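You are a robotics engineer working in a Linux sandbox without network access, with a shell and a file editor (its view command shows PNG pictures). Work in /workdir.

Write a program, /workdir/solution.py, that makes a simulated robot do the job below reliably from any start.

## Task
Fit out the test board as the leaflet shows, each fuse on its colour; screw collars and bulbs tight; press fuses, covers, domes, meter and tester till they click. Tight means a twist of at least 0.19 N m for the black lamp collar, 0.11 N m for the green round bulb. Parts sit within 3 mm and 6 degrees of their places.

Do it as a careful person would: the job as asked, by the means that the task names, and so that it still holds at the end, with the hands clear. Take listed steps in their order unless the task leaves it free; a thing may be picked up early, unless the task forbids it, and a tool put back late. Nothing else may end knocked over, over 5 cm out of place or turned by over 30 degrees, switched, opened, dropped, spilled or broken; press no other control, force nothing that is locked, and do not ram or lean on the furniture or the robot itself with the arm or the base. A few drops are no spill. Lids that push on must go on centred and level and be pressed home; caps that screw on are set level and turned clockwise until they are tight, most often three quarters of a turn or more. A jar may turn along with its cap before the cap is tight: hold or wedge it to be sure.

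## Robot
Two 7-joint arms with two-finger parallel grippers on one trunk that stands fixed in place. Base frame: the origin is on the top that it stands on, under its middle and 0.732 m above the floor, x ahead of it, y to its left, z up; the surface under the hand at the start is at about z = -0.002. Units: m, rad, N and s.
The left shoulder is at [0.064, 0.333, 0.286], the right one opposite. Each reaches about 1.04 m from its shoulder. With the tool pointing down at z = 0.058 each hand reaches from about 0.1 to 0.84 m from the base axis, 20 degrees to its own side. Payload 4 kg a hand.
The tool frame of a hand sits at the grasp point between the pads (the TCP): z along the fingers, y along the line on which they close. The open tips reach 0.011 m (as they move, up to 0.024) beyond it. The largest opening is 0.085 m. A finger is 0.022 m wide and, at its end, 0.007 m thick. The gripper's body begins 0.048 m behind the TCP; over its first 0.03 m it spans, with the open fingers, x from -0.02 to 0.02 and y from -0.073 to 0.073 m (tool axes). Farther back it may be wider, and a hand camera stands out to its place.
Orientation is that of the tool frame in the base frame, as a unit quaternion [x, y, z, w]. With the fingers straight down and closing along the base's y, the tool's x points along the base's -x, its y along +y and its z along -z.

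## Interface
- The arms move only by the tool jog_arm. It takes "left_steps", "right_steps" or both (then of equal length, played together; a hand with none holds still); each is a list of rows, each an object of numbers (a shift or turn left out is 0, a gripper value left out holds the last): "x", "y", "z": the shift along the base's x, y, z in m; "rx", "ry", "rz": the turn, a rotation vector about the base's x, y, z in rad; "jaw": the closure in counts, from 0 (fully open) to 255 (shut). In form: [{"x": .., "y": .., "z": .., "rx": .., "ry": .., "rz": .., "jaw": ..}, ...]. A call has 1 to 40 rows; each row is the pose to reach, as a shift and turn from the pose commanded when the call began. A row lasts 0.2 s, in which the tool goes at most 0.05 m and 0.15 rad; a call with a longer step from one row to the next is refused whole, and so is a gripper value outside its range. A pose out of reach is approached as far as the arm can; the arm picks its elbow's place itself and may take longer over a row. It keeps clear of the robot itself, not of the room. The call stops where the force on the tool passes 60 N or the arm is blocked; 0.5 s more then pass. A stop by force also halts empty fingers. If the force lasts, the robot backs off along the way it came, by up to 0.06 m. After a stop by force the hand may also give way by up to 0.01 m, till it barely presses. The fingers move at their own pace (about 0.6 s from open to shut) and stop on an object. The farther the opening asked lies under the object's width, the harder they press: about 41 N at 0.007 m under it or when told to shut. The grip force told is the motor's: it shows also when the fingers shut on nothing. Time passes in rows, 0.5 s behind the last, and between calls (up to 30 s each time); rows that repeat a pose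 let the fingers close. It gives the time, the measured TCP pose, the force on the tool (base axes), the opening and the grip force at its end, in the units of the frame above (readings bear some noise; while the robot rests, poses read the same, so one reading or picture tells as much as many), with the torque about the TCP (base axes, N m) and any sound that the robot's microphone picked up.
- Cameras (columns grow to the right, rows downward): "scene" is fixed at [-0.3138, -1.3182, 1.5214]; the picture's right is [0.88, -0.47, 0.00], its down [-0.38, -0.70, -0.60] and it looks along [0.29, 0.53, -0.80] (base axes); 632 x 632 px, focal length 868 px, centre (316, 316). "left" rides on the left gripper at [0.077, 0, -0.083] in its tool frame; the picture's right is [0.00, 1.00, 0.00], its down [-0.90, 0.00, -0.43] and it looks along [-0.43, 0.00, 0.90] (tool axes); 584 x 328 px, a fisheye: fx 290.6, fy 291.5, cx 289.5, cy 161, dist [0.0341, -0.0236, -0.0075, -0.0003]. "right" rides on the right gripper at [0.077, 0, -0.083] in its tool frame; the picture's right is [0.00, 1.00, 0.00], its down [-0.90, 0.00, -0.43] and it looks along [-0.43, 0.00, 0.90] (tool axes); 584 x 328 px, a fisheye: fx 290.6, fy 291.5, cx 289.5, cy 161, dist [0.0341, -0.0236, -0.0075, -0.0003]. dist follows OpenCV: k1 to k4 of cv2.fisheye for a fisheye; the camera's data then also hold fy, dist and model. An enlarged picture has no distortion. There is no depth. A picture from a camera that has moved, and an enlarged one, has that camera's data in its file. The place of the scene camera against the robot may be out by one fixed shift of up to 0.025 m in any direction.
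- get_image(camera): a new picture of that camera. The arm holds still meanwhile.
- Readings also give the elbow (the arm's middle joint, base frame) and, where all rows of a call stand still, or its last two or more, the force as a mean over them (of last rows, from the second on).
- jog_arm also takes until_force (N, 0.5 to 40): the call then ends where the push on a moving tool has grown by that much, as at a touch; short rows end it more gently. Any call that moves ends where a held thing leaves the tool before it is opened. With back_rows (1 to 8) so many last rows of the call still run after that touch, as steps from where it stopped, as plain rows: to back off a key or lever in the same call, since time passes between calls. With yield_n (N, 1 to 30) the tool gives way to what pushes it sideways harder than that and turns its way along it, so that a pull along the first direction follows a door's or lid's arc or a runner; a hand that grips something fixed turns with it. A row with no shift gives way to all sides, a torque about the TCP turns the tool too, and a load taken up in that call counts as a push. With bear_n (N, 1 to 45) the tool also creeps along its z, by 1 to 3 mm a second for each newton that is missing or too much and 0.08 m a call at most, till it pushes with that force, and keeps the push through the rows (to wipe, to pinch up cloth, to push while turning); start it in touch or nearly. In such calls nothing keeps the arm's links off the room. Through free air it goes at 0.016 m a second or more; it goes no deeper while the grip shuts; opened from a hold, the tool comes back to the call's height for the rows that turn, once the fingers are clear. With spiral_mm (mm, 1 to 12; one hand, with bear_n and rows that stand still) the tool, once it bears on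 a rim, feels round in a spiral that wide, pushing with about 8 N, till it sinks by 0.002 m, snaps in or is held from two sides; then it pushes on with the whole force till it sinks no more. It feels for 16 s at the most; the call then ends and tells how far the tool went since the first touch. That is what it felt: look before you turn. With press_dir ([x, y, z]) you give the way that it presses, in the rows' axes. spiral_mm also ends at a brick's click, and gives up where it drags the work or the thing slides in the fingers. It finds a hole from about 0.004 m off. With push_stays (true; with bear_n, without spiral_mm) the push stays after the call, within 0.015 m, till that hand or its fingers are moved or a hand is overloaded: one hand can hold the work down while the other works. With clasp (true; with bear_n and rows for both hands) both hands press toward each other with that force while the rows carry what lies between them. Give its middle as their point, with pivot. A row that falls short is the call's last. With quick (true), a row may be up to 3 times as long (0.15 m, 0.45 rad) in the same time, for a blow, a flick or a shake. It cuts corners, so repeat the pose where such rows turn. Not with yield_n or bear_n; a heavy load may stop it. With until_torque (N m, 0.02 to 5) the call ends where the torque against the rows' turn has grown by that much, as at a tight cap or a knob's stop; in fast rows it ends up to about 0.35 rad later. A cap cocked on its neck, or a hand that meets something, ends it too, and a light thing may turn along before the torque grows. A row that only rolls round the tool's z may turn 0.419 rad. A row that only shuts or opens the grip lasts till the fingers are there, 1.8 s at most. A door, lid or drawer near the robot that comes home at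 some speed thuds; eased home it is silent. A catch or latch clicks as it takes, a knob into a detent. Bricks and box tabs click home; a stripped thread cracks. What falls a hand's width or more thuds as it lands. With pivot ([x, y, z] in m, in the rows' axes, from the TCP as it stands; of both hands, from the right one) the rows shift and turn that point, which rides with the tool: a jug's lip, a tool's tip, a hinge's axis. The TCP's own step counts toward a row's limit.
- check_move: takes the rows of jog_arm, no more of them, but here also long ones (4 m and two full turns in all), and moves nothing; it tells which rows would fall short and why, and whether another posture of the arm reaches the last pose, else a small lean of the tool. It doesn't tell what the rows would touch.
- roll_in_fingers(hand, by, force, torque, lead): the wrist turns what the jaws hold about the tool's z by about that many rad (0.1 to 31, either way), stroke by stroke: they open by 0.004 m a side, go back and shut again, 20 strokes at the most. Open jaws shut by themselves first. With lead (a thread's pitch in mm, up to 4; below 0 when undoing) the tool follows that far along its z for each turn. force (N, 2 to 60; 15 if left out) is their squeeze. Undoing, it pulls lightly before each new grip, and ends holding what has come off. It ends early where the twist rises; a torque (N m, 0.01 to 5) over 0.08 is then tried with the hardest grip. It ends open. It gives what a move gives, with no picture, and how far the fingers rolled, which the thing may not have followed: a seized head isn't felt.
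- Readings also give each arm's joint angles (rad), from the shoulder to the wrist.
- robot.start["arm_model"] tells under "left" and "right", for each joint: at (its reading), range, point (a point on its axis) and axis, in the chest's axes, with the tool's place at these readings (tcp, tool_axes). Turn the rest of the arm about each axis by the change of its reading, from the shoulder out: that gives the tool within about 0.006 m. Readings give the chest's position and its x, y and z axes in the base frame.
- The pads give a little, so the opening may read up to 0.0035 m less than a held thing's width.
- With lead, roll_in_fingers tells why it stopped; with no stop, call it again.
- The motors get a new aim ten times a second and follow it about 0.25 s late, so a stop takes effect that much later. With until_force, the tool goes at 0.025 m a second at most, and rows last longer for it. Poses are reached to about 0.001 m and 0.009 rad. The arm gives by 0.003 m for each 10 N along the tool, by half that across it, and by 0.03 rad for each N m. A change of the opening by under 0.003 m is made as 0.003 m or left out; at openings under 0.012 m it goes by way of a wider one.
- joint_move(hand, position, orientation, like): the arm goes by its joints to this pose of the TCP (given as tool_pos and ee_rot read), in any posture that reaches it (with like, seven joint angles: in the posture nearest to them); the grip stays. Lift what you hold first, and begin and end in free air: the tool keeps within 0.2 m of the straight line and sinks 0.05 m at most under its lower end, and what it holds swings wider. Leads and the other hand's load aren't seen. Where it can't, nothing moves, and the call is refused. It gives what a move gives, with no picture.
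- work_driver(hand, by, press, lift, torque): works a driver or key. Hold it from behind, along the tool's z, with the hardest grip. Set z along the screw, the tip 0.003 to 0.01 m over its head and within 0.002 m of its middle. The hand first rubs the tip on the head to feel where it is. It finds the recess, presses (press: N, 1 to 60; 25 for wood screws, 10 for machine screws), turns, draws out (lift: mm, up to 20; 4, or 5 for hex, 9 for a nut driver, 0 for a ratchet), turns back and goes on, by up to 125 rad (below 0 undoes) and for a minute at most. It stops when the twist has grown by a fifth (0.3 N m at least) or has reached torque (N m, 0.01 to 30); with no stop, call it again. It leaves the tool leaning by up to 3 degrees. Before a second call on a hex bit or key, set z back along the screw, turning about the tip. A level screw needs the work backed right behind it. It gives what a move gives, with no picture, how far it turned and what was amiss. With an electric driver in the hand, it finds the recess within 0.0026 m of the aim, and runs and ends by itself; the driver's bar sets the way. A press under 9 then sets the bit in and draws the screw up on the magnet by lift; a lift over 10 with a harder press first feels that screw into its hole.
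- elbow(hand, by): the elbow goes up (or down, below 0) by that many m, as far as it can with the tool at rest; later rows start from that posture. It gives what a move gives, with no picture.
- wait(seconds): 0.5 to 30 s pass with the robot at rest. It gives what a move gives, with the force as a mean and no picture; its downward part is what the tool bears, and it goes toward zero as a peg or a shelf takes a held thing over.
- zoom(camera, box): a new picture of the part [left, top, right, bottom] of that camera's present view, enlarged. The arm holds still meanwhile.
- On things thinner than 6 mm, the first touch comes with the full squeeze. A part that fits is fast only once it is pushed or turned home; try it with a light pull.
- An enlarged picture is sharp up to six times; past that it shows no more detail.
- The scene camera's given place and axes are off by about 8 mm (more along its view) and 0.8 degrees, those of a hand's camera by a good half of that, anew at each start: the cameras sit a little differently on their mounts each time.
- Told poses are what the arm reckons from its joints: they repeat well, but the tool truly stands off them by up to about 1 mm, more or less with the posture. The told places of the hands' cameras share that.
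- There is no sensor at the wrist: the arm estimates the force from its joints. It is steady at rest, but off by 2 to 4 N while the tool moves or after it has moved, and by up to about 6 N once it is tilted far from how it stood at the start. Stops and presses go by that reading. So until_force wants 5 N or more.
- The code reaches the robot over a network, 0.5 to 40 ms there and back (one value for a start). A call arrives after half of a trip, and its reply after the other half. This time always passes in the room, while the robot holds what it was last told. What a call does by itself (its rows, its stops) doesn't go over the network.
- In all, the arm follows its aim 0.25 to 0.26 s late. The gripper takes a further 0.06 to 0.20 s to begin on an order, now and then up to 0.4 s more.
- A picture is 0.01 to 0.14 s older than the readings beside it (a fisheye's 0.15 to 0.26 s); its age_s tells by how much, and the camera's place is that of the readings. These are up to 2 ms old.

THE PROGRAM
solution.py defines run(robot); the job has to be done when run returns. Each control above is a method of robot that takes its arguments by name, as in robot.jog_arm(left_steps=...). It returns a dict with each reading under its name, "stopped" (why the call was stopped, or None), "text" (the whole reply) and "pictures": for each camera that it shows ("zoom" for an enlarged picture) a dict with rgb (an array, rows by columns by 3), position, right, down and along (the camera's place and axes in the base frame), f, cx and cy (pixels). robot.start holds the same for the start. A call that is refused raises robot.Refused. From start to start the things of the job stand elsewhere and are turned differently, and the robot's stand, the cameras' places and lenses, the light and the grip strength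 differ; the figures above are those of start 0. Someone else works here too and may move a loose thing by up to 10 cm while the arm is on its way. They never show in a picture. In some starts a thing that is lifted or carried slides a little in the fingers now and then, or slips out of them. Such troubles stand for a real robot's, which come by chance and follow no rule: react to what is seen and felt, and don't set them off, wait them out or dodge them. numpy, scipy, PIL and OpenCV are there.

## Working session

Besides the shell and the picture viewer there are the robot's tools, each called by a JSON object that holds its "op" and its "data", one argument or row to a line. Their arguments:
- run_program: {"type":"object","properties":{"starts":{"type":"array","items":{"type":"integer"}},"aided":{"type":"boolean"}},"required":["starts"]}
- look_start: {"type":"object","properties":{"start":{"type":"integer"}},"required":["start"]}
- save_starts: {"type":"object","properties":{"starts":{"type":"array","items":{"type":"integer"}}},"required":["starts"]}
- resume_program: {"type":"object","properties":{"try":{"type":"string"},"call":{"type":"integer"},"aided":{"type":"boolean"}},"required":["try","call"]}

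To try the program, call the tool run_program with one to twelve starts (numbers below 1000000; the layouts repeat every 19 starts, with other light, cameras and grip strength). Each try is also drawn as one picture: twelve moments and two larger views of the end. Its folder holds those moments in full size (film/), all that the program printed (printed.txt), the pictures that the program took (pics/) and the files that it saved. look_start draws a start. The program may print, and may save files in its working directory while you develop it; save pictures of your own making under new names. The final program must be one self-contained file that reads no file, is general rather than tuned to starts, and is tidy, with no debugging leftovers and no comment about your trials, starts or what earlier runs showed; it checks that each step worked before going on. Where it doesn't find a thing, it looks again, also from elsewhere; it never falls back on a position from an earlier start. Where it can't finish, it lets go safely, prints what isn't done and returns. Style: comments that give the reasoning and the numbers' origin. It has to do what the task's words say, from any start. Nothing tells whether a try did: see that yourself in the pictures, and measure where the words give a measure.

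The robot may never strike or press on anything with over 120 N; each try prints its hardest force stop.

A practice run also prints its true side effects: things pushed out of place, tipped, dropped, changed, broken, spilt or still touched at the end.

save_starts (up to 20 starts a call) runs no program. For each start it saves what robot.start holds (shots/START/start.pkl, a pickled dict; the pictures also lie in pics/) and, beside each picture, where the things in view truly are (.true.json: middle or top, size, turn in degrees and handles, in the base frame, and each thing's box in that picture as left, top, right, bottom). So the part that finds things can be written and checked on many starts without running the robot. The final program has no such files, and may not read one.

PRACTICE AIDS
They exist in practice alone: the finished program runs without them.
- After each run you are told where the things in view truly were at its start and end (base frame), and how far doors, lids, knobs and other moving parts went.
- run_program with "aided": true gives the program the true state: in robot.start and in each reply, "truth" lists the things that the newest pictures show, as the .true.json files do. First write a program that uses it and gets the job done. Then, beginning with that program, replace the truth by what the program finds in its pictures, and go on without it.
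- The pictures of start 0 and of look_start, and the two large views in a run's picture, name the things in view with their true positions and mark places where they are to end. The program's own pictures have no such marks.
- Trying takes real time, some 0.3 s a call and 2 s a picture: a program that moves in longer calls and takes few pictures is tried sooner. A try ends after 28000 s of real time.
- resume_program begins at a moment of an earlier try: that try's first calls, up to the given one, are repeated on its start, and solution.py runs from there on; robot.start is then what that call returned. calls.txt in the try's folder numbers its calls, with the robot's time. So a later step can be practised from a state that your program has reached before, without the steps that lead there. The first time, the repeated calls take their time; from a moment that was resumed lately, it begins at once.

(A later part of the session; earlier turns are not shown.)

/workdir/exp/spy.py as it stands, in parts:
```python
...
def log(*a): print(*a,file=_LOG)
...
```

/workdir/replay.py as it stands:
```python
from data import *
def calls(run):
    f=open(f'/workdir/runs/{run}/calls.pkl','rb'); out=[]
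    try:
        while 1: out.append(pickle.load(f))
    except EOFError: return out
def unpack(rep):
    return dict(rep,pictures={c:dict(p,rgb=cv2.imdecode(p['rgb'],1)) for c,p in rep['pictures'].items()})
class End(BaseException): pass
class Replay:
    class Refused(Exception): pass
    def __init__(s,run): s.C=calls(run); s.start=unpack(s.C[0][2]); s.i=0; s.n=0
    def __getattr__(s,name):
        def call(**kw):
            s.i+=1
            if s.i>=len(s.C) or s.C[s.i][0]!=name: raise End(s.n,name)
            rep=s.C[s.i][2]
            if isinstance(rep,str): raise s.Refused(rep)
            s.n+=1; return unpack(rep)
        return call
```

```bash
cd /workdir && cat brief.py && python3 brief.py '021_*' | cut -c1-200 | head -120
```

```text
"""brief.py RUN...: one line per move from log.txt"""
import sys,re,glob
for d in sorted(sum((glob.glob('/workdir/runs/'+a) for a in sys.argv[1:]),[])):
    out=[];cur=d.split('/')[-1]+':';n=0
    for l in open(d+'/log.txt'):
        t=l.split(); 
        if not t: continue
        if t[0][0]=='#' and t[0]!='#':
            n=t[0]
            if 'heard' in l: cur+=' <%s@%s>'%(re.search(r'heard: ?([^|\n]*)',l)[1].strip(),(re.search(r"bear_n': (\d+)",l) or [0,'-'])[1])
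            if 'roll_in' in l: cur+=' roll%s%s'%(re.search(r'rolled: ?([-\d.]+)',l)[1],'T' if 'torque asked' in l else '')
        elif t[0]=='#': cur+=' REF'
        elif t[0]=='==': out.append(cur); cur='%s %s'%(n,re.sub(r' +',' ',l[3:].strip()).replace(' lean','').replace('cost ','').replace('left','L').replace('right','R'))
        elif t[0] in('settle','inspect') or t[0]=='board' and l[0]==' ': cur+=' %s%d'%(t[0][0],float(t[1])*100)
        elif t[0]=='in': cur+=' h%d'%(float(t[2])*100)
        elif t[0]=='lowered': cur+=' z'+l.strip().rstrip(']').split()[-1]
        elif t[0]=='hunt': cur+=' H'
        elif t[0]=='FOUND': cur+=' +%s'%(l.split('[')[0].split()[-1][:3])+last+('*' if 'True' in l else '')
        elif t[0]=='identify': last=l.split('[')[0].split()[-1][2:]; cur+='.' if float('0.'+last)<.6 else ''
        elif t[0] in('GONE','SETBACK','Traceback','cpu','NOTE'): cur+=(lambda s:'!' if cur.rstrip('!').endswith(s) else s)(' !'+l.strip().replace('SETBACK ','').replace('the ','')[:70])
    import os
    def dull(l): return not re.search(r'[!.]{2}|!|H|REF|z\S+ h|@4| [shbi][0-6]\d? |roll',l)
    print('\n'.join(l if os.environ.get('ALL') else re.sub(r' [shbi]([7-9]\d|100)','',l) for l in out+[cur] if os.environ.get('ALL') or not dull(l)).replace('fuse cover','cover').replace('switch dome','dome').replace('lamp ','').replace('. ',' '))
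021_start133: H +met85 +dom82 +cov98. +swi84 +swi8 +fus82 +fus9 H +col89 +dom94 +tes8 +bul85 +hol9 +col94 +hol96 H +cov94 +fus79 H H +cov99. +bul95*
#68 yellow fuse L 0 0.81 0.26 to [-52 92.] s64 s67 z8.04 <snap@22>
#91 red fuse L 0 0.96 0.39 to [-52 150.].. z7.28 <snap@22>
#113 blue fuse L 18 3.43 2.23 to [-52 34.]..... z6.28 <snap@30>
#144 cover L 0 1.44 0.02 to [-52 34.] !GONE cover [ 528.42 -154.08    8.05] +cov87 !cover has been moved
#148 cover L 0 0.01 0.25 to [-52 34.] z-0.27 !this cover belongs on another fuse
#177 cover L 9 2.35 0.5 to [-52 34.] z-0.6 !this cover belongs on another fuse
#270 dome L 9 0.49 0.82 to [-52 -52.] b68 z2 <snap@32>
#375 holder R 36 1.89 1.96 to [ 52 -138.]........... z1.09
#396 collar R 0 0.02 0.16 to [ 52 -52.] z3.51 roll12.322T
#415 collar R 0 0.01 0.24 to [ 52 -138.] z5.19 roll12.758T b67
#434 bulb R 9 0.23 0.47 to [ 52 -52.] z5.45 roll9.355T
#461 bulb R 63 2.7 3.31 to [ 52 -138.] b69 b66 z6.99 roll9.18T !cpu 79 real 1418
021_start134: H +met81 +cov0 +cov99 +cov99 +dom69 +swi81 +swi81 +col89 +fus75 +fus83 H +tes88 +col89 +bul82 +hol93 +hol94 H +bul89 +fus84...... H........ H H +dom83
#91 blue fuse R 0 0.01 0.25 to [-52 34.] !a move was cut short: stopped in row 5 (right hand): held thing left t !NOTE lost blue fuse [184.5 172.6  94.7] H +fus85
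#110 red fuse L 0 0.04 0.15 to [-52 150.]........ z6.92 <snap@22>
#343 holder R 0 0.73 0.01 to [ 52 -52.] h65 z-0.73
#363 holder R 0 0.01 0.0 to [ 52 -138.] h65 z-0.52
#381 collar R 0 0.01 0.17 to [ 52 -52.] z3.19 roll12.409T
#400 collar R 0 0.03 0.16 to [ 52 -138.] z3.39 roll12.409T
#418 bulb R 63 0.79 3.37 to [ 52 -52.] z6.63 roll9.268T
#450 bulb L 63 4.72 3.36 to [ 52 -138.] REF b65 b67 z7.29 roll8.936T !cpu 85 real 1415
021_start135: H +met88 +cov88 +dom91 +cov93 +cov99 +swi82 +swi83 +fus83 H +tes8 +col86 +col87 +bul72 +dom77 +hol9 +hol93 H. +bul85* +fus0 +fus79
#115 cover R 0 0.14 0.21 to [-52 34.] z-0.39 !this cover belongs on another fuse
#134 cover R 0 0 0.22 to [-52 92.] z-0.07 !this cover belongs on another fuse
#171 cover L 0 1.8 0.07 to [-52 92.]..... z0.43 <snap@22>
#289 tester R 9 0.05 0.54 to [52 50.] z11.62 z12.27 z10.35 <snap@32>
#314 holder R 0 0.01 0.01 to [ 52 -52.] h67 z-1.07
#332 holder R 0 0.01 0.01 to [ 52 -138.] h66 b68 z-1.23
#349 collar L 9 1.59 0.62 to [ 52 -52.] z3.43 roll12.235T
#380 collar R 27 2.12 1.72 to [ 52 -138.] b66 b61 z3.78 b66 b66 roll12.305T
#411 bulb R 63 0.85 3.35 to [ 52 -52.] z6.4 roll9.268T
#445 bulb L 89 1.31 0.65 to None............
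#473 bulb R 63 1.59 3.3 to [ 52 -138.] REF z6.49 b66 b67 roll9.303T !cpu 84 real 1445
021_start139: H +met73 +cov97 +cov97 +dom85 +cov98. +swi85 +swi86 +fus79 +fus71 +fus81 H +tes83 +bul76 +dom86 +bul78 +hol82 +hol86 +col84 +col83
#93 red fuse L 9 4.31 0.59 to [-52 150.].. z6.38 <snap@30>
#125 cover L 0 0.11 0.24 to [-52 34.] z0.21 !this cover belongs on another fuse
#153 cover L 0 1.15 0.03 to [-52 34.] z-0.44 !this cover belongs on another fuse
#182 cover R 0 1.76 0.12 to [-52 34.].. z0.85 <snap@22>
#332 holder R 0 0.02 0.06 to [ 52 -52.] h69 z-0.86
#351 holder R 0 0.01 0.14 to [ 52 -138.] h63 z-0.98
#369 collar R 0 0.0 0.16 to [ 52 -52.] z3.07 roll12.793T
#387 collar R 0 0.16 0.17 to [ 52 -138.] z3.82 roll12.27T b68
#405 bulb R 27 3.11 1.63 to [ 52 -52.]........ z0.31 roll16.406 roll-3.962T !bulb does not sit as it should
#450 bulb R 0 0.0 0.01 to [ 52 -138.] !a move was cut short: stopped in row 3 (right hand): force on tool pas
#461 bulb R 0 0 0.05 to [ 52 -138.] z5.19 roll9.564T
#470 bulb R 54 3.3 2.93 to [ 52 -52.] b69 z0.7 roll15.882 roll-3.857T !bulb does not sit as it should
#513 bulb R 0 0.07 0.22 to [ 52 -52.] z6.32 roll8.936T !cpu 74 real 1659
021_start142: H +met84 +cov83. +dom84 +cov0 +cov96 +swi78 +swi82 +fus84 +fus85 H +col85 +col82 +tes81 +bul89 +bul76.. +hol73 +hol89 H +fus81...... H..... H +dom79
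#78 blue fuse L 0 0.71 0.23 to [-52 34.]........ z3.74 <snap@22>
#160 cover L 0 0.15 0.22 to [-52 34.] z0.24 !this cover belongs on another fuse
#180 cover L 0 0 0.25 to [-52 92.] z0 !this cover belongs on another fuse
#199 cover L 0 0.16 0.22 to [-52 34.] z0.05 !this cover belongs on another fuse
#245 switch L 0 0.02 0.64 to [-52 -52.]..... z1.6
#391 holder R 0 0.68 0.14 to [ 52 -138.] h69 z-1.03
#410 collar R 0 0.02 0.16 to [ 52 -52.] z10.9 roll13.265 roll-10.123 !collar does not sit as it should
#437 collar R 0 0.0 0.16 to [ 52 -138.] !a move was cut short: stopped in row 3 (right hand): force on tool pas !a move was cut short: stopped in row 3 (right hand): held thing left t !NOTE lost colla
#459 collar R 0 0.16 0.16 to [ 52 -52.] !a move was cut short: stopped in row 3 (right hand): force on tool pas! !NOTE lost collar [ 376.8 -175.8   68.7] H...................... H..... +col8*
#507 collar R 0 0.02 0.16 to [ 52 -52.] z12.41 z3.04 roll12.584T
#528 collar R 0 0.75 0.16 to [ 52 -138.] b68 z3.04 roll12.305T b69
#548 bulb R 63 0.8 3.34 to [ 52 -52.] REF z6.62 roll9.547T
#594 bulb R 63 0.77 3.31 to [ 52 -138.] REF z6.07 b65 b66 roll9.355T !cpu 147 real 1847
021_start143: H +met9 +cov99 +dom71 +cov99 +cov0. +fus83 +swi8 +swi9 +fus84.. H +tes84 +dom72 +bul82 +bul85 +col88 +hol92 +hol95 +fus83 H H H +col9.........
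#102 yellow fuse R 27 2.29 2.11 to [-52 92.]........ z9.48 REF !50 is not a number from 1 to 45 !yellow fuse does not sit as it should
#161 blue fuse L 45 4.71 3.19 to [-52 34.]..... z8 <snap@30>
#192 cover L 0 0.15 0.23 to [-52 150.] z-0.12 !this cover belongs on another fuse
#220 cover L 0 1.06 0.08 to [-52 150.].. z-0.27 !this cover belongs on another fuse
#240 cover L 0 0 0.12 to None.........
#268 cover L 18 2.12 1.23 to [-52 34.]..... z0.31 <snap@22>
#314 switch R 18 1.4 1.64 to [-52 -52.]..... z0.65
#335 dome R 0 0.01 0.32 to [ -52 -138.]..... z1.83 <snap@22>
#383 meter R 0 0.14 0.21 to [ 52 135.] s4 !meter is not where it was H +met93...............
#416 tester R 9 0.15 0.49 to [52 50.].. z10.33 <snap@32>
#438 holder R 0 0.01 0.01 to [ 52 -52.] h64 z-0.76
#456 holder R 0 0.01 0.0 to [ 52 -138.] h68 z0.4
#473 collar R 0 0.02 0.16 to [ 52 -52.] z3.43 roll12.758T
#491 collar R 0 0.03 0.16 to [ 52 -138.] z4.25 roll12.147T b65
#509 bulb R 63 0.76 3.4 to [ 52 -52.] REF z6 b62 roll9.355T
#558 bulb R 63 0.85 3.34 to [ 52 -138.] REF REF REF h64 b55 h68 b66 z-2.03 roll0.541 b65 i69 roll-4.014 !bulb does not sit as it should
#599 bulb R 0 0.0 0.0 to [ 52 -138.] s63 s57 !fingers did not close on bulb
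#612 bulb R 9 2.15 0.53 to [ 52 -138.] s62 s60 !fingers did not close on bulb
#623 bulb R 27 3.09 1.64 to [ 52 -138.] s55 s52 !fingers did not close on bulb
#635 bulb R 9 5.25 0.53 to [ 52 -138.] s50 s64 h48 h56 z3.78 roll9.948 roll-4.014 !bulb does not sit as it should
#664 bulb R 0 0.0 0.0 to [ 52 -138.] s48 !bulb is not where it was H H.. H.. H H..... H........... H H H.............. H H..... H........ !NOTE giving up a bulb could not be found or fitted !cpu 128 r
021_start146: H +met81 +dom82 +bul77 +cov99 +cov97 +cov94 +fus8 +fus74 +swi78 +swi82 H +tes9 +col88 +dom66 +bul8 +col88 +hol87 +hol92 H.. +fus74...
#88 yellow fuse L 0 0.72 0.38 to [-52 92.] s69 z8 <snap@22>
#278 meter R 0 0.23 0.07 to [ 52 135.] z-0.08 <snap@40>
#340 holder R 18 1.02 1.06 to [ 52 -138.] b67 z0.06
#357 collar R 0 0.01 0.17 to [ 52 -52.] z4.14 roll15.01T
#376 collar R 0 0.01 0.17 to [ 52 -138.] z13.46 z3.69 roll12.305T
#398 bulb R 54 1.24 2.85 to [ 52 -52.] REF z5.73 roll9.285T
#428 bulb R 63 0.93 3.3 to [ 52 -138.] z6.27 roll9.111T !cpu 67 real 1348
021_start147: H +met93 +cov95 +dom75 +cov99 +cov91. +swi78 +fus83 +fus8 H +col81 +dom9 +bul79 +bul77 +swi77 +hol92 +hol91.. H +col82 +tes83 +fus77
#68 blue fuse L 0 0.32 0.2 to [-52 34.].. z7.37 <snap@22>
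#88 red fuse L 0 0.71 0.17 to [-52 150.].. z7.74 <snap@22>
#130 cover L 0 0.86 0.18 to [-52 34.] z-0.04 !this cover belongs on another fuse
#154 cover L 0 0 0.29 to [-52 92.] z0.47 !this cover belongs on another fuse
#173 cover L 0 0.04 0.18 to [-52 34.] z0.33 !this cover belongs on another fuse
#237 switch L 0 0.12 0.63 to [ -52 -138.] b69 z2.07
#254 dome L 0 0.06 0.34 to [-52 -52.].. z1.37 <snap@40>
#301 meter L 0 0.06 0.04 to [ 52 135.] !a move was cut short: stopped in row 5 (left hand): held thing left to !NOTE lost meter [513.2   3.7 103.1] H +met0
#352 holder L 0 0.02 0.01 to [ 52 -52.] h64 h68 z1.4
#370 holder R 0 0.71 0.0 to [ 52 -138.] h67 z-0.69
#390 collar R 0 0.02 0.17 to [ 52 -52.] z12.12 z3.65 roll12.409T
#411 collar R 0 0.36 0.16 to [ 52 -138.] z3.35 roll12.584T
#429 bulb R 63 1.21 3.35 to [ 52 -52.] b68 b67 z5.95 roll9.39T
#459 bulb L 45 3.08 2.45 to [ 52 -138.] !a move was cut short: stopped in row 4 (left hand): held thing left to !NOTE lost bulb [ 332.5 -350.2   93.9] H +bul83
#483 bulb R 54 4.54 2.84 to [ 52 -138.] REF z24.4 z24.4 z24.22 z24.62 !bulb does not go in
#513 bulb R 56 0 1.18 to None REF
#522 bulb R 63 0.77 3.3 to [ 52 -138.] z6.68 roll9.564T !cpu 82 real 1541
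021_start148: H +cov97 +dom81 +cov91. +swi84 +fus7 +fus65 H +tes72 +dom9 +bul8 +bul63 +col75 +hol76 +hol82 H +met85 +cov95 +swi76 +fus74 H +col86
#84 blue fuse L 0 0.76 0.25 to [-52 34.]..... z7.62 <snap@22>
#142 cover L 0 0.07 0.23 to [-52 150.] z-0.34 !this cover belongs on another fuse
#189 switch R 0 1.62 0.71 to [ -52 -138.] b65 b68 z2.13 b69 i68
#215 switch R 27 1.42 2.31 to [-52 -52.] h63 b67 z0.64 !switch does not sit as it should
#232 switch R 9 0.57 1.15 to [-52 -52.] s65 !fingers did not close on switch
#262 dome R 0 0.02 0.26 to [ -52 -138.] b68 z1.86 <snap@22>
#282 dome R 9 0.59 1.0 to [-52 -52.] b67 b67 z1.39 <snap@32>
#340 holder R 0 0.08 0.1 to [ 52 -52.] h64 h67 z-1.
#358 holder R 0 0.32 0.0 to [ 52 -138.] h61 b63 h64 b61 z-0.31 b62
```

```bash
cd /workdir && python3 brief.py '021_start148' '021_start149' '021_start15*' | cut -c1-220 | tail -48; awk '/^#405/,/^#462/' runs/021_start139/log.txt | cut -c1-230
```

```text
#84 blue fuse L 0 0.76 0.25 to [-52 34.]..... z7.62 <snap@22>
#142 cover L 0 0.07 0.23 to [-52 150.] z-0.34 !this cover belongs on another fuse
#189 switch R 0 1.62 0.71 to [ -52 -138.] b65 b68 z2.13 b69 i68
#215 switch R 27 1.42 2.31 to [-52 -52.] h63 b67 z0.64 !switch does not sit as it should
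#232 switch R 9 0.57 1.15 to [-52 -52.] s65 !fingers did not close on switch
#262 dome R 0 0.02 0.26 to [ -52 -138.] b68 z1.86 <snap@22>
#282 dome R 9 0.59 1.0 to [-52 -52.] b67 b67 z1.39 <snap@32>
#340 holder R 0 0.08 0.1 to [ 52 -52.] h64 h67 z-1.
#358 holder R 0 0.32 0.0 to [ 52 -138.] h61 b63 h64 b61 z-0.31 b62
#376 collar R 0 0.01 0.16 to [ 52 -52.] z2.99 roll12.322T i69
#394 collar R 0 0.02 0.16 to [ 52 -138.] s7 !collar is not where it was H +dom8.......................... H............. H........................ H....................... H..... H H................ H............ H......
021_start149: H +met92 +dom85 +cov99 +cov93 +cov99 +swi81 +fus83 +fus78. H +tes84 +bul82 +col81 +col84 +hol81 +hol92 +fus71 +bul88* H +swi8..... H..... H +dom77
#97 red fuse L 0 0.81 0.24 to [-52 150.]........ s2 !red fuse is not where it was H..... +fus75
#135 red fuse L 0 0.1 0.36 to [-52 150.]..... z5.38 <snap@22>
#277 dome R 9 0.64 1.0 to [ -52 -138.] b67 z2.46 <snap@40>
#323 tester R 9 0.03 1.28 to [52 50.] z11.95 z10.57 <snap@22>
#344 holder R 0 0.01 0.11 to [ 52 -52.] b69 z1.16
#361 holder R 0 0.46 0.2 to [ 52 -138.] h69 b64 z-0.18
#379 collar R 0 0.01 0.17 to [ 52 -52.] z12.08 z12.28 z3.46 roll15.533T b69
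#405 collar R 0 0.17 0.17 to [ 52 -138.] b68 b64 z2.27 roll12.427T b63
#423 bulb R 54 1.33 2.84 to [ 52 -52.] z19.12 z20.24 z19.91 z19.34 !bulb does not go in
#453 bulb R 58 0 3.05 to [ 52 -138.] z24.32 z24.39 z24.02 z24.53 !bulb does not go in
#470 bulb R 59 0 1.03 to None REF
#480 bulb R 63 2.59 3.31 to [ 52 -138.].. REF z7.11 b63 b63 roll9.285T b68
#514 bulb R 54 1.23 2.95 to [ 52 -52.] REF b65 b64 z5.69 b65 b66 roll9.18T !cpu 101 real 1599
021_start150: H +cov63 +met9 +cov98 +dom88 +cov98 +swi83 +swi84 +fus79 +fus72 +fus67. H +col88 +bul8 +dom93 +col84 +hol92 +hol94 +tes82 H +bul84
#114 cover R 0 0.09 0.2 to [-52 34.]........ z1.05 <snap@22>
#135 cover R 0 0.09 0.22 to [-52 150.] z-0.4 !this cover belongs on another fuse
#202 switch L 9 0.48 1.32 to [ -52 -138.] h67 b65 z1.64 b66
#285 tester R 0 2.17 0.09 to [52 50.] z17.66 z3.56 <snap@22>
#310 holder R 18 0.95 1.04 to [ 52 -52.] b66 z-0.55
#328 holder R 36 1.89 2.05 to [ 52 -138.]........... b68 z0.65
#349 collar R 0 0.02 0.17 to [ 52 -52.] z3.86 roll12.305T
#369 collar R 0 0.01 0.16 to [ 52 -138.] z3.75 roll12.758T
#387 bulb R 63 3.28 3.71 to [ 52 -52.] z6.15 roll9.285T
#415 bulb L 102 2.18 1.37 to None s69......
#443 bulb L 27 2.65 1.62 to [ 52 -138.] b62 b56 z6.65 b69 roll9.163T !cpu 76 real 1383
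021_start151: H +tes86 +met74 +dom74 +cov96 +cov98 +cov9 +fus85 +fus8 +swi85 +swi83 H +col85 +bul76 +bul7 +col85 +hol95 H +fus79 +hol96... H H +dom85
#170 cover R 0 0.33 0.2 to [-52 150.] z-0.74 !this cover belongs on another fuse
#234 switch R 0 0.01 0.67 to [ -52 -138.] b68 z1.86
#313 tester L 9 0.08 0.69 to [52 50.] z12.41 z13.01 z19.17 z19.25 !tester does not go in
#346 tester L 9 0.1 0.56 to [52 50.] z11.67 z10.63 REF !50 is not a number from 1 to 45 !tester does not sit as it should
#374 tester L 0 0.12 0.05 to [52 50.] z11.75 z9.73 <snap@40>
#404 holder R 0 0.72 0.1 to [ 52 -52.] h69 z1.83
#447 collar R 0 0.75 0.17 to [ 52 -52.] z3.17 roll12.147T
#473 collar R 0 0.01 0.16 to [ 52 -138.] b61 z2.72 roll12.584T
#491 bulb R 63 0.77 3.38 to [ 52 -52.] z6.14 b66 b69 roll9.303T
#522 bulb L 36 5.52 2.44 to [ 52 -138.] REF z7.72 b63 b63 roll9.268T !cpu 82 real 1577
```

```bash
cd /workdir && cat > seg.py <<'EOF'
"""seg.py RUN a b: log lines between call numbers"""
import sys,re
run,a,b=sys.argv[1],int(sys.argv[2]),int(sys.argv[3]); on=False
for l in open(f'/workdir/runs/{run}/log.txt'):
    m=re.match(r'\s*#(\d+)',l)
    if m: on=a<=int(m[1])<=b
    if on: print(re.sub(r' +',' ',l.rstrip())[:int(sys.argv[4]) if len(sys.argv)>4 else 220])
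EOF
python3 seg.py 021_start139 405 462; cat pics.py
```

```text
 #405 zoom r
 board 0.68 [-0.19 -0.51 -0.37]
 inspect 0.78 [-0.07 0.08 0.48 -0.49 1.8 -6.14]
CHECKPOINT 405 cpu 63 real 1126
== bulb right lean 27 cost 3.11 1.63 to [ 52. -52.]
 #406 813.4 jog_arm r {'rows': 2, 'dz': 0.0} [ 437.6 -339.7 124.6] F [-1.9, 0.1, -0.7] Tz -0.01 w 54.8 0.0
 #407 816.2 joint_move r {} [ 428.5 -340.8 179. ] F [-1.2, 0.8, -1.5] Tz -0.06 w 54.8 0.1
 #408 823.8 joint_move r {} [ 210.8 -326.1 142.2] F [-1.6, 1.5, -0.7] Tz 0.09 w 54.8 0.0
 #409 825.0 joint_move r {} [ 210.7 -325.5 92.3] F [-0.2, 2.0, 1.1] Tz 0.05 w 54.8 0.0
 #410 zoom r
 #411 zoom r
 identify 0 switch 0.21 [ 726.22 -641.08 9.36]
 identify 1 None 0.0 [ 726.22 -641.08 9.36]
 identify 2 None 0.0 [ 726.22 -641.08 9.36]
 #412 zoom r
 identify 0 meter 0.21 [ 215. -726.06 9.36]
 identify 1 None 0.0 [ 215. -726.06 9.36]
 identify 2 None 0.0 [ 215. -726.06 9.36]
 #413 zoom r
 identify 0 bulb 0.22 [ 212.53 -296.35 9.36]
 identify 1 None 0.0 [ 212.53 -296.35 9.36]
 identify 2 None 0.0 [ 212.53 -296.35 9.36]
 #414 zoom r
 settle 0.8 [ 214.8 -349.47 9.53]
 #415 830.4 jog_arm r {'until_force': 8.0, 'rows': 10, 'dz': -35.8} [ 210.6 -325.3 57. ] F [-1.8, 2.4, 0.3] Tz 0.16 w 54.8 0.2
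 #416 zoom r
 settle 0.99 [ 215.27 -351.57 9.11]
 #417 831.6 jog_arm r {'rows': 3, 'dz': 0.4} [ 212. -326.7 57. ] F [-2.7, 1.3, -1.3] Tz 0.28 w 54.8 0.1
 #418 834.1 jog_arm r {'until_force': 8.0, 'rows': 10, 'dz': -35.8} [ 212.3 -326.9 21.4] F [-3.4, 2.7, -0.1] Tz 0.38 w 54.8 0.0
 #419 835.7 jog_arm r {'rows': 2, 'dz': 0.0} [ 212.3 -326.9 21.5] F [-2.8, 2.9, -0.2] Tz 0.3 w 44.0 39.5
 #420 837.2 jog_arm r {'rows': 5, 'dz': 70.0} [ 212.3 -327.2 91.3] F [-3.2, 1.7, -2.5] Tz 0.28 w 44.0 39.3
 #421 838.5 joint_move r {} [ 213.4 -327.6 141.4] F [-3.0, 4.6, 0.3] Tz 0.19 w 44.0 40.1
 #422 841.4 joint_move r {} [ 204.7 -235. 116.6] F [-2.2, 0.8, -1.8] Tz 0.02 w 43.6 39.3
 #423 844.4 joint_move r {} [ 421.3 -259. 204. ] F [-0.2, -1.7, -0.7] Tz -0.05 w 43.6 39.1
 #424 845.8 joint_move r {} [ 421.3 -258.7 153.6] F [-1.5, -1.1, 0.6] Tz -0.02 w 43.6 39.4
 #425 zoom r
 in hand 0.9 [-0.22 0.22 1.14 -3.81 -6.56 -2.14]
 board 0.8 [-0.59 -0.28 0.95]
 #426 847.3 jog_arm r {'rows': 4, 'dz': -39.2} [ 420.1 -258.7 114.2] F [-1.9, -0.7, 0.4] Tz -0.02 w 43.6 39.6
 #427 zoom r
 in hand 0.93 [-0.57 0.28 1.48 -3.94 -7.04 -1.97]
 board 0.8 [-0.36 -0.43 0.89]
 #428 849.7 jog_arm r {'until_force': 8.0, 'rows': 9, 'dz': -33.5} [ 419.7 -258.1 83.3] F [-3.4, -1.8, 1.5] Tz 0.1 w 43.6 38.5 stopped in row 8 (right hand): touch
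 lowered [-1.31 0.74 0.31]
 #429 850.8 jog_arm r {'rows': 2, 'dz': 0.0} [ 419.7 -258.1 83.2] F [-1.3, -1.7, -0.1] Tz 0.13 w 54.4 0.0
 #430 852.4 jog_arm r {'rows': 5, 'dz': 70.0} [ 420.1 -258. 152.9] F [-1.2, -1.1, -1.2] Tz 0.01 w 54.4 0.0
 #431 858.6 joint_move r {} [ 424.7 -252.8 157.1] F [-0.8, 1.4, 0.1] Tz -0.02 w 54.4 0.1
 #432 859.5 jog_arm r {'rows': 2, 'dz': 0.0} [ 424.7 -252.8 157. ] F [-1.0, 1.2, 0.0] Tz -0.02 w 54.4 0.0
 #433 zoom r
 board 0.73 [0.76 0.16 1.26]
 #434 862.4 jog_arm r {'until_force': 8.0, 'rows': 11, 'dz': -42.7} [ 425.2 -253. 114.1] F [-0.3, -0.6, 1.8] Tz 0.12 w 54.4 0.0
 #435 zoom r
 board 0.73 [1.09 0.3 1.14]
 #436 864.7 jog_arm r {'until_force': 8.0, 'rows': 8, 'dz': -26.1} [ 425.5 -252.9 88.1] F [-1.4, 0.4, 0.2] Tz 0.05 w 54.4 0.1
 #437 929.4 roll_in_fingers r {'by': 20, 'force': 20, 'torque': 0.45999999999999996, 'lead': 2.0} [ 426. -253.9 89.2] F [-1.9, 0.5, -1.8] Tz -0.08 w 64.8 0.1 fingers rolled: 16.406 | strokes: 6
 #438 930.3 jog_arm r {'rows': 2, 'dz': 0.0} [ 426. -253.9 89.2] F [-2.0, 0.4, -1.7] Tz -0.08 w 64.8 0.0
 #439 931.8 jog_arm r {'rows': 5, 'dz': 70.0} [ 425.5 -253.6 158.9] F [-2.2, 0.9, -0.6] Tz -0.09 w 64.8 0.0
 #440 zoom r
 board 0.74 [-0.53 -0.58 0.27]
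 inspect 0.92 [ -0.86 -0.14 -0.22 -12.1 -6.89 2.03]
 #441 948.6 joint_move r {} [ 412.3 -258.4 216.7] F [-1.5, 0.3, 0.5] Tz -0.08 w 64.8 0.0
 #442 956.4 joint_move r {} [ 424.4 -253. 157.3] F [-1.6, 1.3, 0.2] Tz 0.04 w 64.8 0.1
 #443 957.5 jog_arm r {'rows': 2, 'dz': 0.0} [ 424.4 -253. 157.2] F [-1.5, 1.4, 0.2] Tz 0.04 w 54.8 0.1
 #444 zoom r
 board 0.74 [ 0.66 -0.04 1.5 ]
 #445 960.3 jog_arm r {'until_force': 8.0, 'rows': 11, 'dz': -42.5} [ 424.8 -252.8 114.8] F [-0.9, 1.1, 0.7] Tz 0.11 w 54.8 0.0
 #446 zoom r
 board 0.75 [1.15 0. 1.53]
 #447 962.6 jog_arm r {'until_force': 8.0, 'rows': 8, 'dz': -26.0} [ 425.6 -253.4 88.3] F [-2.9, 0.7, 1.7] Tz -0.04 w 54.8 0.0
 #448 992.8 roll_in_fingers r {'by': -20, 'force': 20, 'torque': 0.9199999999999999, 'lead': -2.0} [ 424.9 -253.2 92.7] F [-1.0, 1.4, -0.8] Tz 0.05 w 65.2 0.1 fingers rolled: -3.962 | strokes: 4 | stopped: the twist at t
 #449 993.7 jog_arm r {'rows': 2, 'dz': 0.0} [ 424.9 -253.2 92.7] F [-1.1, 1.3, -0.8] Tz 0.05 w 65.2 0.0
 #450 995.2 jog_arm r {'rows': 5, 'dz': 70.0} [ 424.4 -253.2 162.9] F [-1.4, 1.3, -2.1] Tz -0.07 w 65.2 0.0
SETBACK the bulb does not sit as it should
CHECKPOINT 450 cpu 69 real 1321
== bulb right lean 0 cost 0.0 0.01 to [ 52. -138.]
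 #451 997.4 jog_arm r {'rows': 2, 'dz': 0.0} [ 424.3 -253.3 162.7] F [-1.3, 1.2, -2.2] Tz -0.08 w 55.2 0.0
 #452 1000.4 joint_move r {} [ 424.5 -252.8 156.7] F [-0.7, 0.8, -2.1] Tz -0.08 w 55.2 0.0
 #453 zoom r
 #454 zoom r
 settle 0.96 [ 424.29 -252.91 63.34]
 #455 1002.9 jog_arm r {'until_force': 8.0, 'rows': 9, 'dz': -32.5} [ 424.5 -253.6 124.5] F [-3.7, -0.3, 1.4] Tz -0.11 w 55.2 0.1
 #456 zoom r
 settle 0.97 [ 423.73 -253.26 63.2 ]
 #457 1005.5 jog_arm r {'until_force': 8.0, 'rows': 10, 'dz': -35.2} [ 424.6 -253.5 88.5] F [-2.6, -2.2, -1.6] Tz -0.1 w 55.2 0.0
 #458 1007.1 jog_arm r {'rows': 2, 'dz': 0.0} [ 425. -253.9 89.5] F [1.6, 0.1, -1.4] Tz -0.06 w 44.0 39.6
 #459 1008.0 jog_arm r {'rows': 5, 'dz': 70.0} [ 424.3 -254.2 88.5] F [-2.0, 1.0, -5.7] Tz 0.11 w 44.0 39.8 stopped in row 3 (right hand): the force on the tool passed its limit at 65 N (the readings are from after the s
SETBACK a move was cut short: stopped in row 3 (right hand): the force on the tool passed its limit at 65 N (the readings are from after the stop); the commanded pose is now the measured one
CHECKPOINT 459 cpu 70 real 1337
 #460 1008.9 jog_arm r {'rows': 2, 'dz': 0.0} [ 424.8 -253.9 90.4] F [-2.6, 2.8, -0.2] Tz -0.03 w 44.0 39.5
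 #461 1010.4 jog_arm r {'rows': 5, 'dz': 70.0} [ 425. -253.9 160.6] F [-3.7, 0.3, -3.1] Tz -0.14 w 44.0 40.1
== bulb right lean 0 cost 0 0.05 to [ 52. -138.]
 #462 1011.6 joint_move r {} [ 438.7 -338.2 152.8] F [-0.3, 1.2, -0.3] Tz -0.09 w 44.0 39.6
"""pics.py RUN ncols 'call numbers' [scale] -> view/a.png"""
from replay import *
C=[c for c in calls(sys.argv[1]) if not isinstance(c[2],str)]; ims=[]
for i in eval(sys.argv[3]):
    im=unpack(C[i][2])['pictures']['zoom']['rgb'].copy(); cv2.putText(im,str(i),(3,18),0,.7,(255,0,255),2); ims.append(im)
show(ims,int(sys.argv[2]),k=float(sys.argv[4]) if len(sys.argv)>4 else 1)
```

```bash
cd /workdir && grep -h "roll_in" runs/021_start139/log.txt runs/021_start142/log.txt runs/021_start143/log.txt runs/021_start146/log.txt | sed -E "s/\{.*\}//; s/ +/ /g" | cut -c1-420; python3 pics.py 021_start139 4 "[425,427,433,435,440,444,446,456]" 0.6
```

```text
 #384 725.7 roll_in_fingers r [ 424.7 -253.8 55.7] F [-1.7, -0.4, -0.8] Tz -0.01 w 64.8 0.0 fingers rolled: 12.793 | strokes: 6 | stopped: the twist at the wrist rose to the torque asked for
 #402 808.7 roll_in_fingers r [ 438. -339.4 54.8] F [-2.5, 0.3, 0.1] Tz -0.02 w 63.6 0.0 fingers rolled: 12.27 | strokes: 6 | stopped: the twist at the wrist rose to the torque asked for
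 #437 929.4 roll_in_fingers r [ 426. -253.9 89.2] F [-1.9, 0.5, -1.8] Tz -0.08 w 64.8 0.1 fingers rolled: 16.406 | strokes: 6
 #448 992.8 roll_in_fingers r [ 424.9 -253.2 92.7] F [-1.0, 1.4, -0.8] Tz 0.05 w 65.2 0.1 fingers rolled: -3.962 | strokes: 4 | stopped: the twist at the wrist rose to the torque asked for
 #467 1059.8 roll_in_fingers r [ 438.9 -338.5 83.7] F [-1.1, 1.7, -0.9] Tz -0.06 w 64.8 0.1 fingers rolled: 9.564 | strokes: 5 | stopped: the twist at the wrist rose to the torque asked for
 #500 1181.9 roll_in_fingers r [ 424. -253. 88.] F [-0.8, -0.2, -2.3] Tz 0.05 w 65.2 0.0 fingers rolled: 15.882 | strokes: 6
 #511 1235.2 roll_in_fingers r [ 425.6 -254. 91.6] F [0.6, 0.7, -1.4] Tz 0.02 w 64.8 0.0 fingers rolled: -3.857 | strokes: 3 | stopped: the twist at the wrist rose to the torque asked for
 #536 1313.8 roll_in_fingers r [ 425. -253.2 84. ] F [-1.7, 0.8, -0.6] Tz -0.08 w 64.8 0.1 fingers rolled: 8.936 | strokes: 5 | stopped: the twist at the wrist rose to the torque asked for
 #425 828.9 roll_in_fingers r [ 377.4 -179. 68. ] F [-1.4, 0.2, -1.2] Tz -0.17 w 0.0 37.7 fingers rolled: 13.265 | strokes: 5 | stopped: the grip shut on nothing
 #435 883.2 roll_in_fingers r [ 378.5 -176.3 67.5] F [-0.8, 1.1, -2.2] Tz -0.2 w 43.2 46.7 fingers rolled: -10.123 | strokes: 4 | stopped: it has come off its thread and is still held
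 #525 1071.4 roll_in_fingers r [ 378.7 -175.6 56.2] F [-1.3, 0.3, -0.6] Tz -0.1 w 63.6 0.1 fingers rolled: 12.584 | strokes: 6 | stopped: the twist at the wrist rose to the torque asked for
 #545 1158.2 roll_in_fingers r [ 372.5 -261.9 55.7] F [-1.0, -0.6, -1.7] Tz -0.11 w 63.6 0.0 fingers rolled: 12.305 | strokes: 6 | stopped: the twist at the wrist rose to the torque asked for
 #575 1257.6 roll_in_fingers r [ 379. -175.7 83.1] F [-0.9, 0.6, -3.5] Tz -0.08 w 65.7 0.0 fingers rolled: 9.547 | strokes: 5 | stopped: the twist at the wrist rose to the torque asked for
 #624 1391.9 roll_in_fingers r [ 372.8 -262.2 84.3] F [-0.5, 0.9, -2.0] Tz -0.11 w 64.8 0.0 fingers rolled: 9.355 | strokes: 5 | stopped: the twist at the wrist rose to the torque asked for
 #488 947.1 roll_in_fingers r [ 284.1 -522.2 54.4] F [0.5, 0.8, -0.6] Tz -0.11 w 64.5 0.2 fingers rolled: 12.758 | strokes: 6 | stopped: the twist at the wrist rose to the torque asked for
 #506 1029.3 roll_in_fingers r [ 271.7 -607.8 55.9] F [0.7, -0.3, -0.6] Tz -0.06 w 63.5 0.1 fingers rolled: 12.147 | strokes: 6 | stopped: the twist at the wrist rose to the torque asked for
 #538 1128.4 roll_in_fingers r [ 284.3 -522.7 82.4] F [0.9, 0.7, 0.2] Tz -0.17 w 65.7 0.1 fingers rolled: 9.355 | strokes: 5 | stopped: the twist at the wrist rose to the torque asked for
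 #587 1267.7 roll_in_fingers r [ 271.5 -609. 108.6] F [1.4, -0.4, 0.6] Tz -0.1 w 0.0 36.5 fingers rolled: 0.541 | strokes: 1 | stopped: the grip shut on nothing
 #597 1289.6 roll_in_fingers r [ 271.2 -607.1 92.7] F [0.2, 0.2, 0.5] Tz -0.02 w 44.0 44.6 fingers rolled: -4.014 | strokes: 2 | stopped: it has come off its thread and is still held
 #652 1419.2 roll_in_fingers r [ 270.7 -607.9 107.2] F [1.1, 0.4, -0.2] Tz -0.04 w 0.0 36.1 fingers rolled: 9.948 | strokes: 4 | stopped: the grip shut on nothing
 #662 1441.2 roll_in_fingers r [ 271.3 -606.5 91.9] F [-1.4, 0.1, 0.9] Tz -0.25 w 42.5 45.1 fingers rolled: -4.014 | strokes: 2 | stopped: it has come off its thread and is still held
 #373 746.2 roll_in_fingers r [ 395.6 -214.8 59.9] F [0.3, 1.6, 2.5] Tz -0.08 w 63.5 0.0 fingers rolled: 15.01 | strokes: 7 | stopped: the twist at the wrist rose to the torque asked for
 #395 833.4 roll_in_fingers r [ 408.9 -299.7 61.9] F [-0.4, 1.6, 0.6] Tz -0.03 w 63.5 0.1 fingers rolled: 12.305 | strokes: 6 | stopped: the twist at the wrist rose to the torque asked for
 #425 931.1 roll_in_fingers r [ 395.6 -214. 90. ] F [-0.1, 1.8, 1.3] Tz -0.1 w 64.8 0.1 fingers rolled: 9.285 | strokes: 5 | stopped: the twist at the wrist rose to the torque asked for
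 #458 1027.4 roll_in_fingers r [ 409.4 -299.2 87.4] F [1.2, 1.1, 0.5] Tz -0.1 w 65.5 0.1 fingers rolled: 9.111 | strokes: 5 | stopped: the twist at the wrist rose to the torque asked for
```

View /workdir/view/a.png

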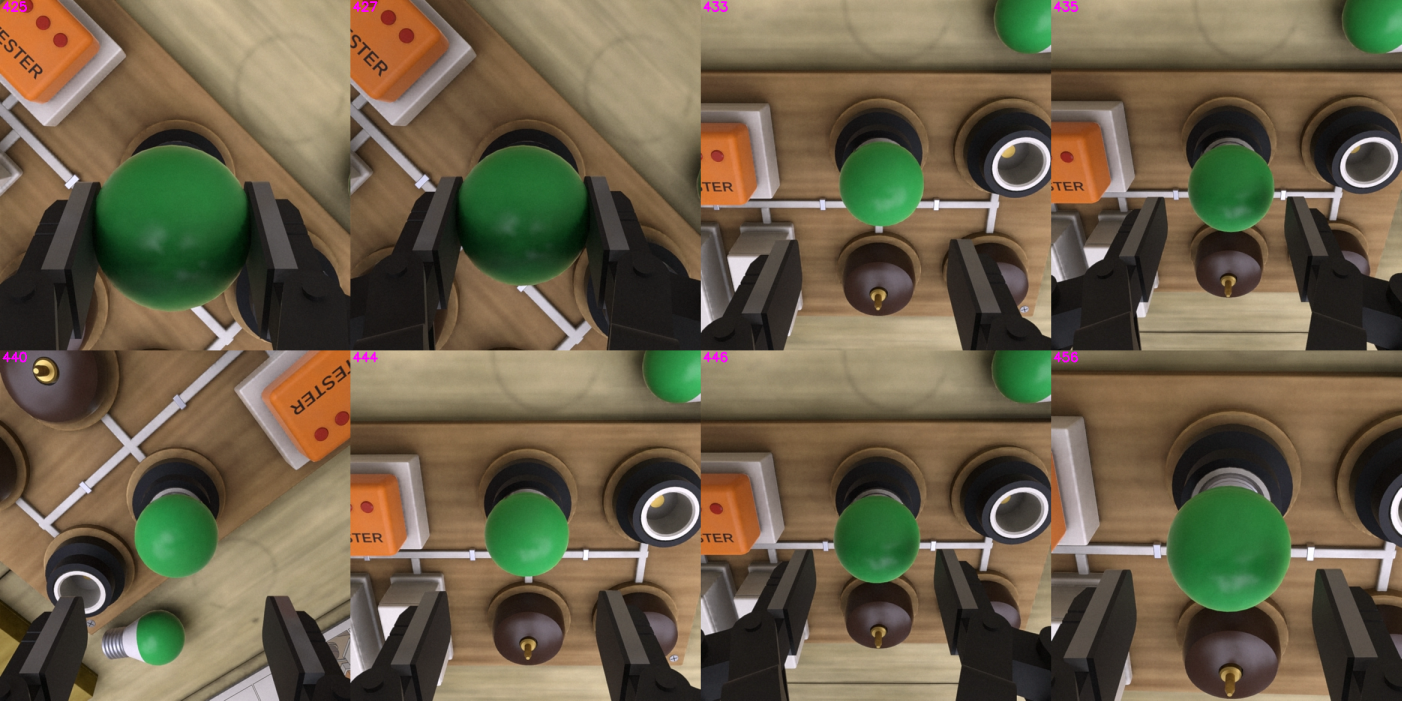

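```bash
cd /workdir && python3 seg.py 021_start143 556 600 170 | grep -v identify; python3 pics.py 021_start143 4 "[568,570,578,580,584,586,590,595]" 0.6 2>&1 | tail -1
```

```text
 #556 1163.5 jog_arm r {'rows': 2, 'dz': 0.0} [ 29.3 -758.7 27.3] F [0.9, 0.6, 0.8] Tz -0.08 w 54.9 0.0
 #557 1165.0 jog_arm r {'rows': 5, 'dz': 70.0} [ 29.9 -758.6 96.9] F [2.0, -0.7, -1.4] Tz -0.06 w 54.9 0.0
 #558 zoom r
CHECKPOINT 558 cpu 102 real 1564
== bulb right lean 63 cost 0.85 3.34 to [ 52. -138.]
 #559 1166.2 jog_arm r {'rows': 2, 'dz': 0.0} [ 29.9 -758.5 96.7] F [2.0, -0.7, -1.4] Tz -0.06 w 54.9 0.0
 #560 1174.8 joint_move r {} [ 32.8 -758.1 97.2] F [1.0, 0.8, -0.3] Tz 0.04 w 54.9 0.2
 #561 zoom r
 #562 zoom r
 settle 0.83 [ 14.17 -756.83 10.14]
 #563 1177.5 jog_arm r {'until_force': 8.0, 'rows': 10, 'dz': -35.4} [ 33.1 -757.1 62. ] F [0.4, 0.0, 0.8] Tz -0.05 w 54.9 0.1
 #564 zoom r
 settle 0.83 [ 13.83 -757.4 9.37]
 #565 1180.1 jog_arm r {'until_force': 8.0, 'rows': 10, 'dz': -35.8} [ 32.7 -756.3 26. ] F [-0.3, -0.1, 1.4] Tz -0.11 w 54.9 0.0
 #566 1181.4 jog_arm r {'rows': 2, 'dz': 0.0} [ 32.7 -756.4 26.2] F [-0.2, 0.0, 1.5] Tz -0.1 w 44.0 44.6
 #567 1182.9 jog_arm r {'rows': 5, 'dz': 70.0} [ 32.3 -756.9 96. ] F [-0.2, 0.1, 0.2] Tz -0.1 w 44.0 44.4
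 # joint_move REFUSED it found no way there; nothing moved
 #568 1189.5 jog_arm r {'rows': 30, 'dz': 34.5} [ 138.1 -920.3 130.5] F [0.7, -0.1, 1.1] Tz -0.11 w 44.0 45.1
 # joint_move REFUSED it found no way there; nothing moved
 #569 1198.0 jog_arm r {'rows': 40, 'dz': 56.1} [ 281. -739.7 186.9] F [1.1, -2.9, 0.1] Tz 0.2 w 44.0 44.9
 #570 1201.2 jog_arm r {'rows': 13, 'dz': 12.0} [ 259.6 -612.6 199.1] F [-0.7, -0.8, -0.4] Tz 0.02 w 44.0 44.8
 # joint_move REFUSED it found no way there; nothing moved
 #571 1209.7 jog_arm r {'rows': 40, 'dz': -162.6} [ 288.5 -778.7 45.7] F [-0.1, -1.9, 17.9] Tz 0.07 w 44.0 44.0
 #572 1218.2 jog_arm r {'rows': 40, 'dz': 24.6} [ 302.5 -757.2 61.4] F [2.7, 0.0, 0.0] Tz -0.09 w 44.0 43.3
 #573 1225.7 jog_arm r {'rows': 35, 'dz': 87.6} [ 260.4 -612.2 148.4] F [0.7, -0.6, -0.2] Tz 0.02 w 44.0 43.2
 #574 zoom r
 in hand 0.64 [ -1.5 -0.01 0.96 -4.74 -21.41 3.14]
 board 0.55 [ 0.05 -0.17 -0.77]
 #575 1227.9 jog_arm r {'rows': 4, 'dz': -41.5} [ 260.7 -612.7 106.9] F [0.6, -2.8, -1.0] Tz 0.24 w 44.0 43.0
 #576 zoom r
 in hand 0.68 [ -1.49 -0.13 0.89 -3.69 -17.5 3.28]
 board 0.66 [-0.26 -0.06 -0.59]
 #577 1230.8 jog_arm r {'until_force': 8.0, 'rows': 9, 'dz': -32.8} [ 260.4 -612.7 74.6] F [0.8, -2.1, 1.1] Tz 0.21 w 44.0 42.9
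 lowered [ 0.81 -0.37 -2.03]
 #578 1231.9 jog_arm r {'rows': 2, 'dz': 0.0} [ 260.4 -612.7 74.6] F [0.7, -2.0, 1.3] Tz 0.21 w 54.2 0.0
 #579 1233.4 jog_arm r {'rows': 5, 'dz': 70.0} [ 260. -612.1 144.3] F [0.9, 0.4, -0.3] Tz -0.14 w 54.2 0.1
 #580 1238.0 joint_move r {} [ 266.4 -621.3 380.9] F [1.3, -0.9, 0.5] Tz 0.16 w 54.2 0.1
 #581 1244.6 joint_move r {} [ 271.9 -607.8 156.8] F [0.5, -0.3, 1.1] Tz -0.2 w 54.2 0.1
 #582 1245.5 jog_arm r {'rows': 2, 'dz': 0.0} [ 271.9 -607.8 156.8] F [0.5, -0.4, 1.1] Tz -0.21 w 54.2 0.1
 #583 zoom r
 board 0.79 [ 0.81 0.04 -0.07]
 #584 1248.4 jog_arm r {'until_force': 8.0, 'rows': 11, 'dz': -44.1} [ 272.4 -608.2 112.7] F [0.9, 0.1, 0.5] Tz -0.04 w 54.2 0.0
 #585 zoom r
 board 0.79 [0.69 0.54 0.01]
 #586 1250.6 jog_arm r {'until_force': 8.0, 'rows': 8, 'dz': -25.9} [ 272. -607.6 86.4] F [0.3, -1.2, 2.9] Tz -0.1 w 54.2 0.4
 #587 1267.7 roll_in_fingers r {'by': 20, 'force': 20, 'torque': 0.45999999999999996, 'lead': 2.0} [ 271.5 -609. 108.6] F [1.4, -0.4, 0.6] Tz -0.1 w 0.0 36.5 fingers roll
 #588 1269.2 jog_arm r {'rows': 2, 'dz': 0.0} [ 271.6 -609. 108.6] F [1.6, -0.5, 0.2] Tz -0.09 w 54.9 0.1
 #589 1270.8 jog_arm r {'rows': 5, 'dz': 70.0} [ 271.5 -608.5 178.7] F [-0.3, -0.7, 0.0] Tz -0.12 w 54.9 0.0
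 #590 zoom r
 board 0.65 [ 0.45 0.62 -0.92]
 inspect 0.69 [ -1.53 -0.74 -4.69 10.98 -23.11 -0.5 ]
 #591 1272.9 joint_move r {} [ 271.6 -608. 156.7] F [0.4, 0.4, 1.3] Tz -0.1 w 54.9 0.1
 #592 1273.8 jog_arm r {'rows': 2, 'dz': 0.0} [ 271.5 -608.1 156.7] F [0.4, 0.4, 1.4] Tz -0.1 w 54.9 0.0
 #593 zoom r
 board 0.8 [ 0.77 0.47 -0.05]
 #594 1276.7 jog_arm r {'until_force': 8.0, 'rows': 11, 'dz': -44.0} [ 271.5 -607.3 113. ] F [0.6, 0.5, 0.0] Tz -0.09 w 54.9 0.0
 #595 zoom r
 board 0.8 [ 0.8 0.38 -0.14]
 #596 1279.0 jog_arm r {'until_force': 8.0, 'rows': 8, 'dz': -26.1} [ 271.8 -607.9 86.5] F [-0.5, -0.2, 0.2] Tz -0.11 w 54.9 0.1
 #597 1289.6 roll_in_fingers r {'by': -20, 'force': 20, 'torque': 0.9199999999999999, 'lead': -2.0} [ 271.2 -607.1 92.7] F [0.2, 0.2, 0.5] Tz -0.02 w 44.0 44.6 fingers ro
 #598 1290.9 jog_arm r {'rows': 2, 'dz': 0.0} [ 271.2 -607.1 92.7] F [0.3, 0.1, 0.8] Tz -0.01 w 54.2 0.1
 #599 1292.4 jog_arm r {'rows': 5, 'dz': 70.0} [ 271.4 -606.7 162.4] F [-0.3, 1.3, -0.3] Tz -0.07 w 54.2 0.1
SETBACK the bulb does not sit as it should
CHECKPOINT 599 cpu 105 real 1707
== bulb right lean 0 cost 0.0 0.0 to [ 52. -138.]
 #600 1293.7 jog_arm r {'rows': 2, 'dz': 0.0} [ 271.3 -606.8 162.5] F [-0.3, 1.3, -0.4] Tz -0.07 w 54.2 0.1
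KeyError: 'zoom'
```

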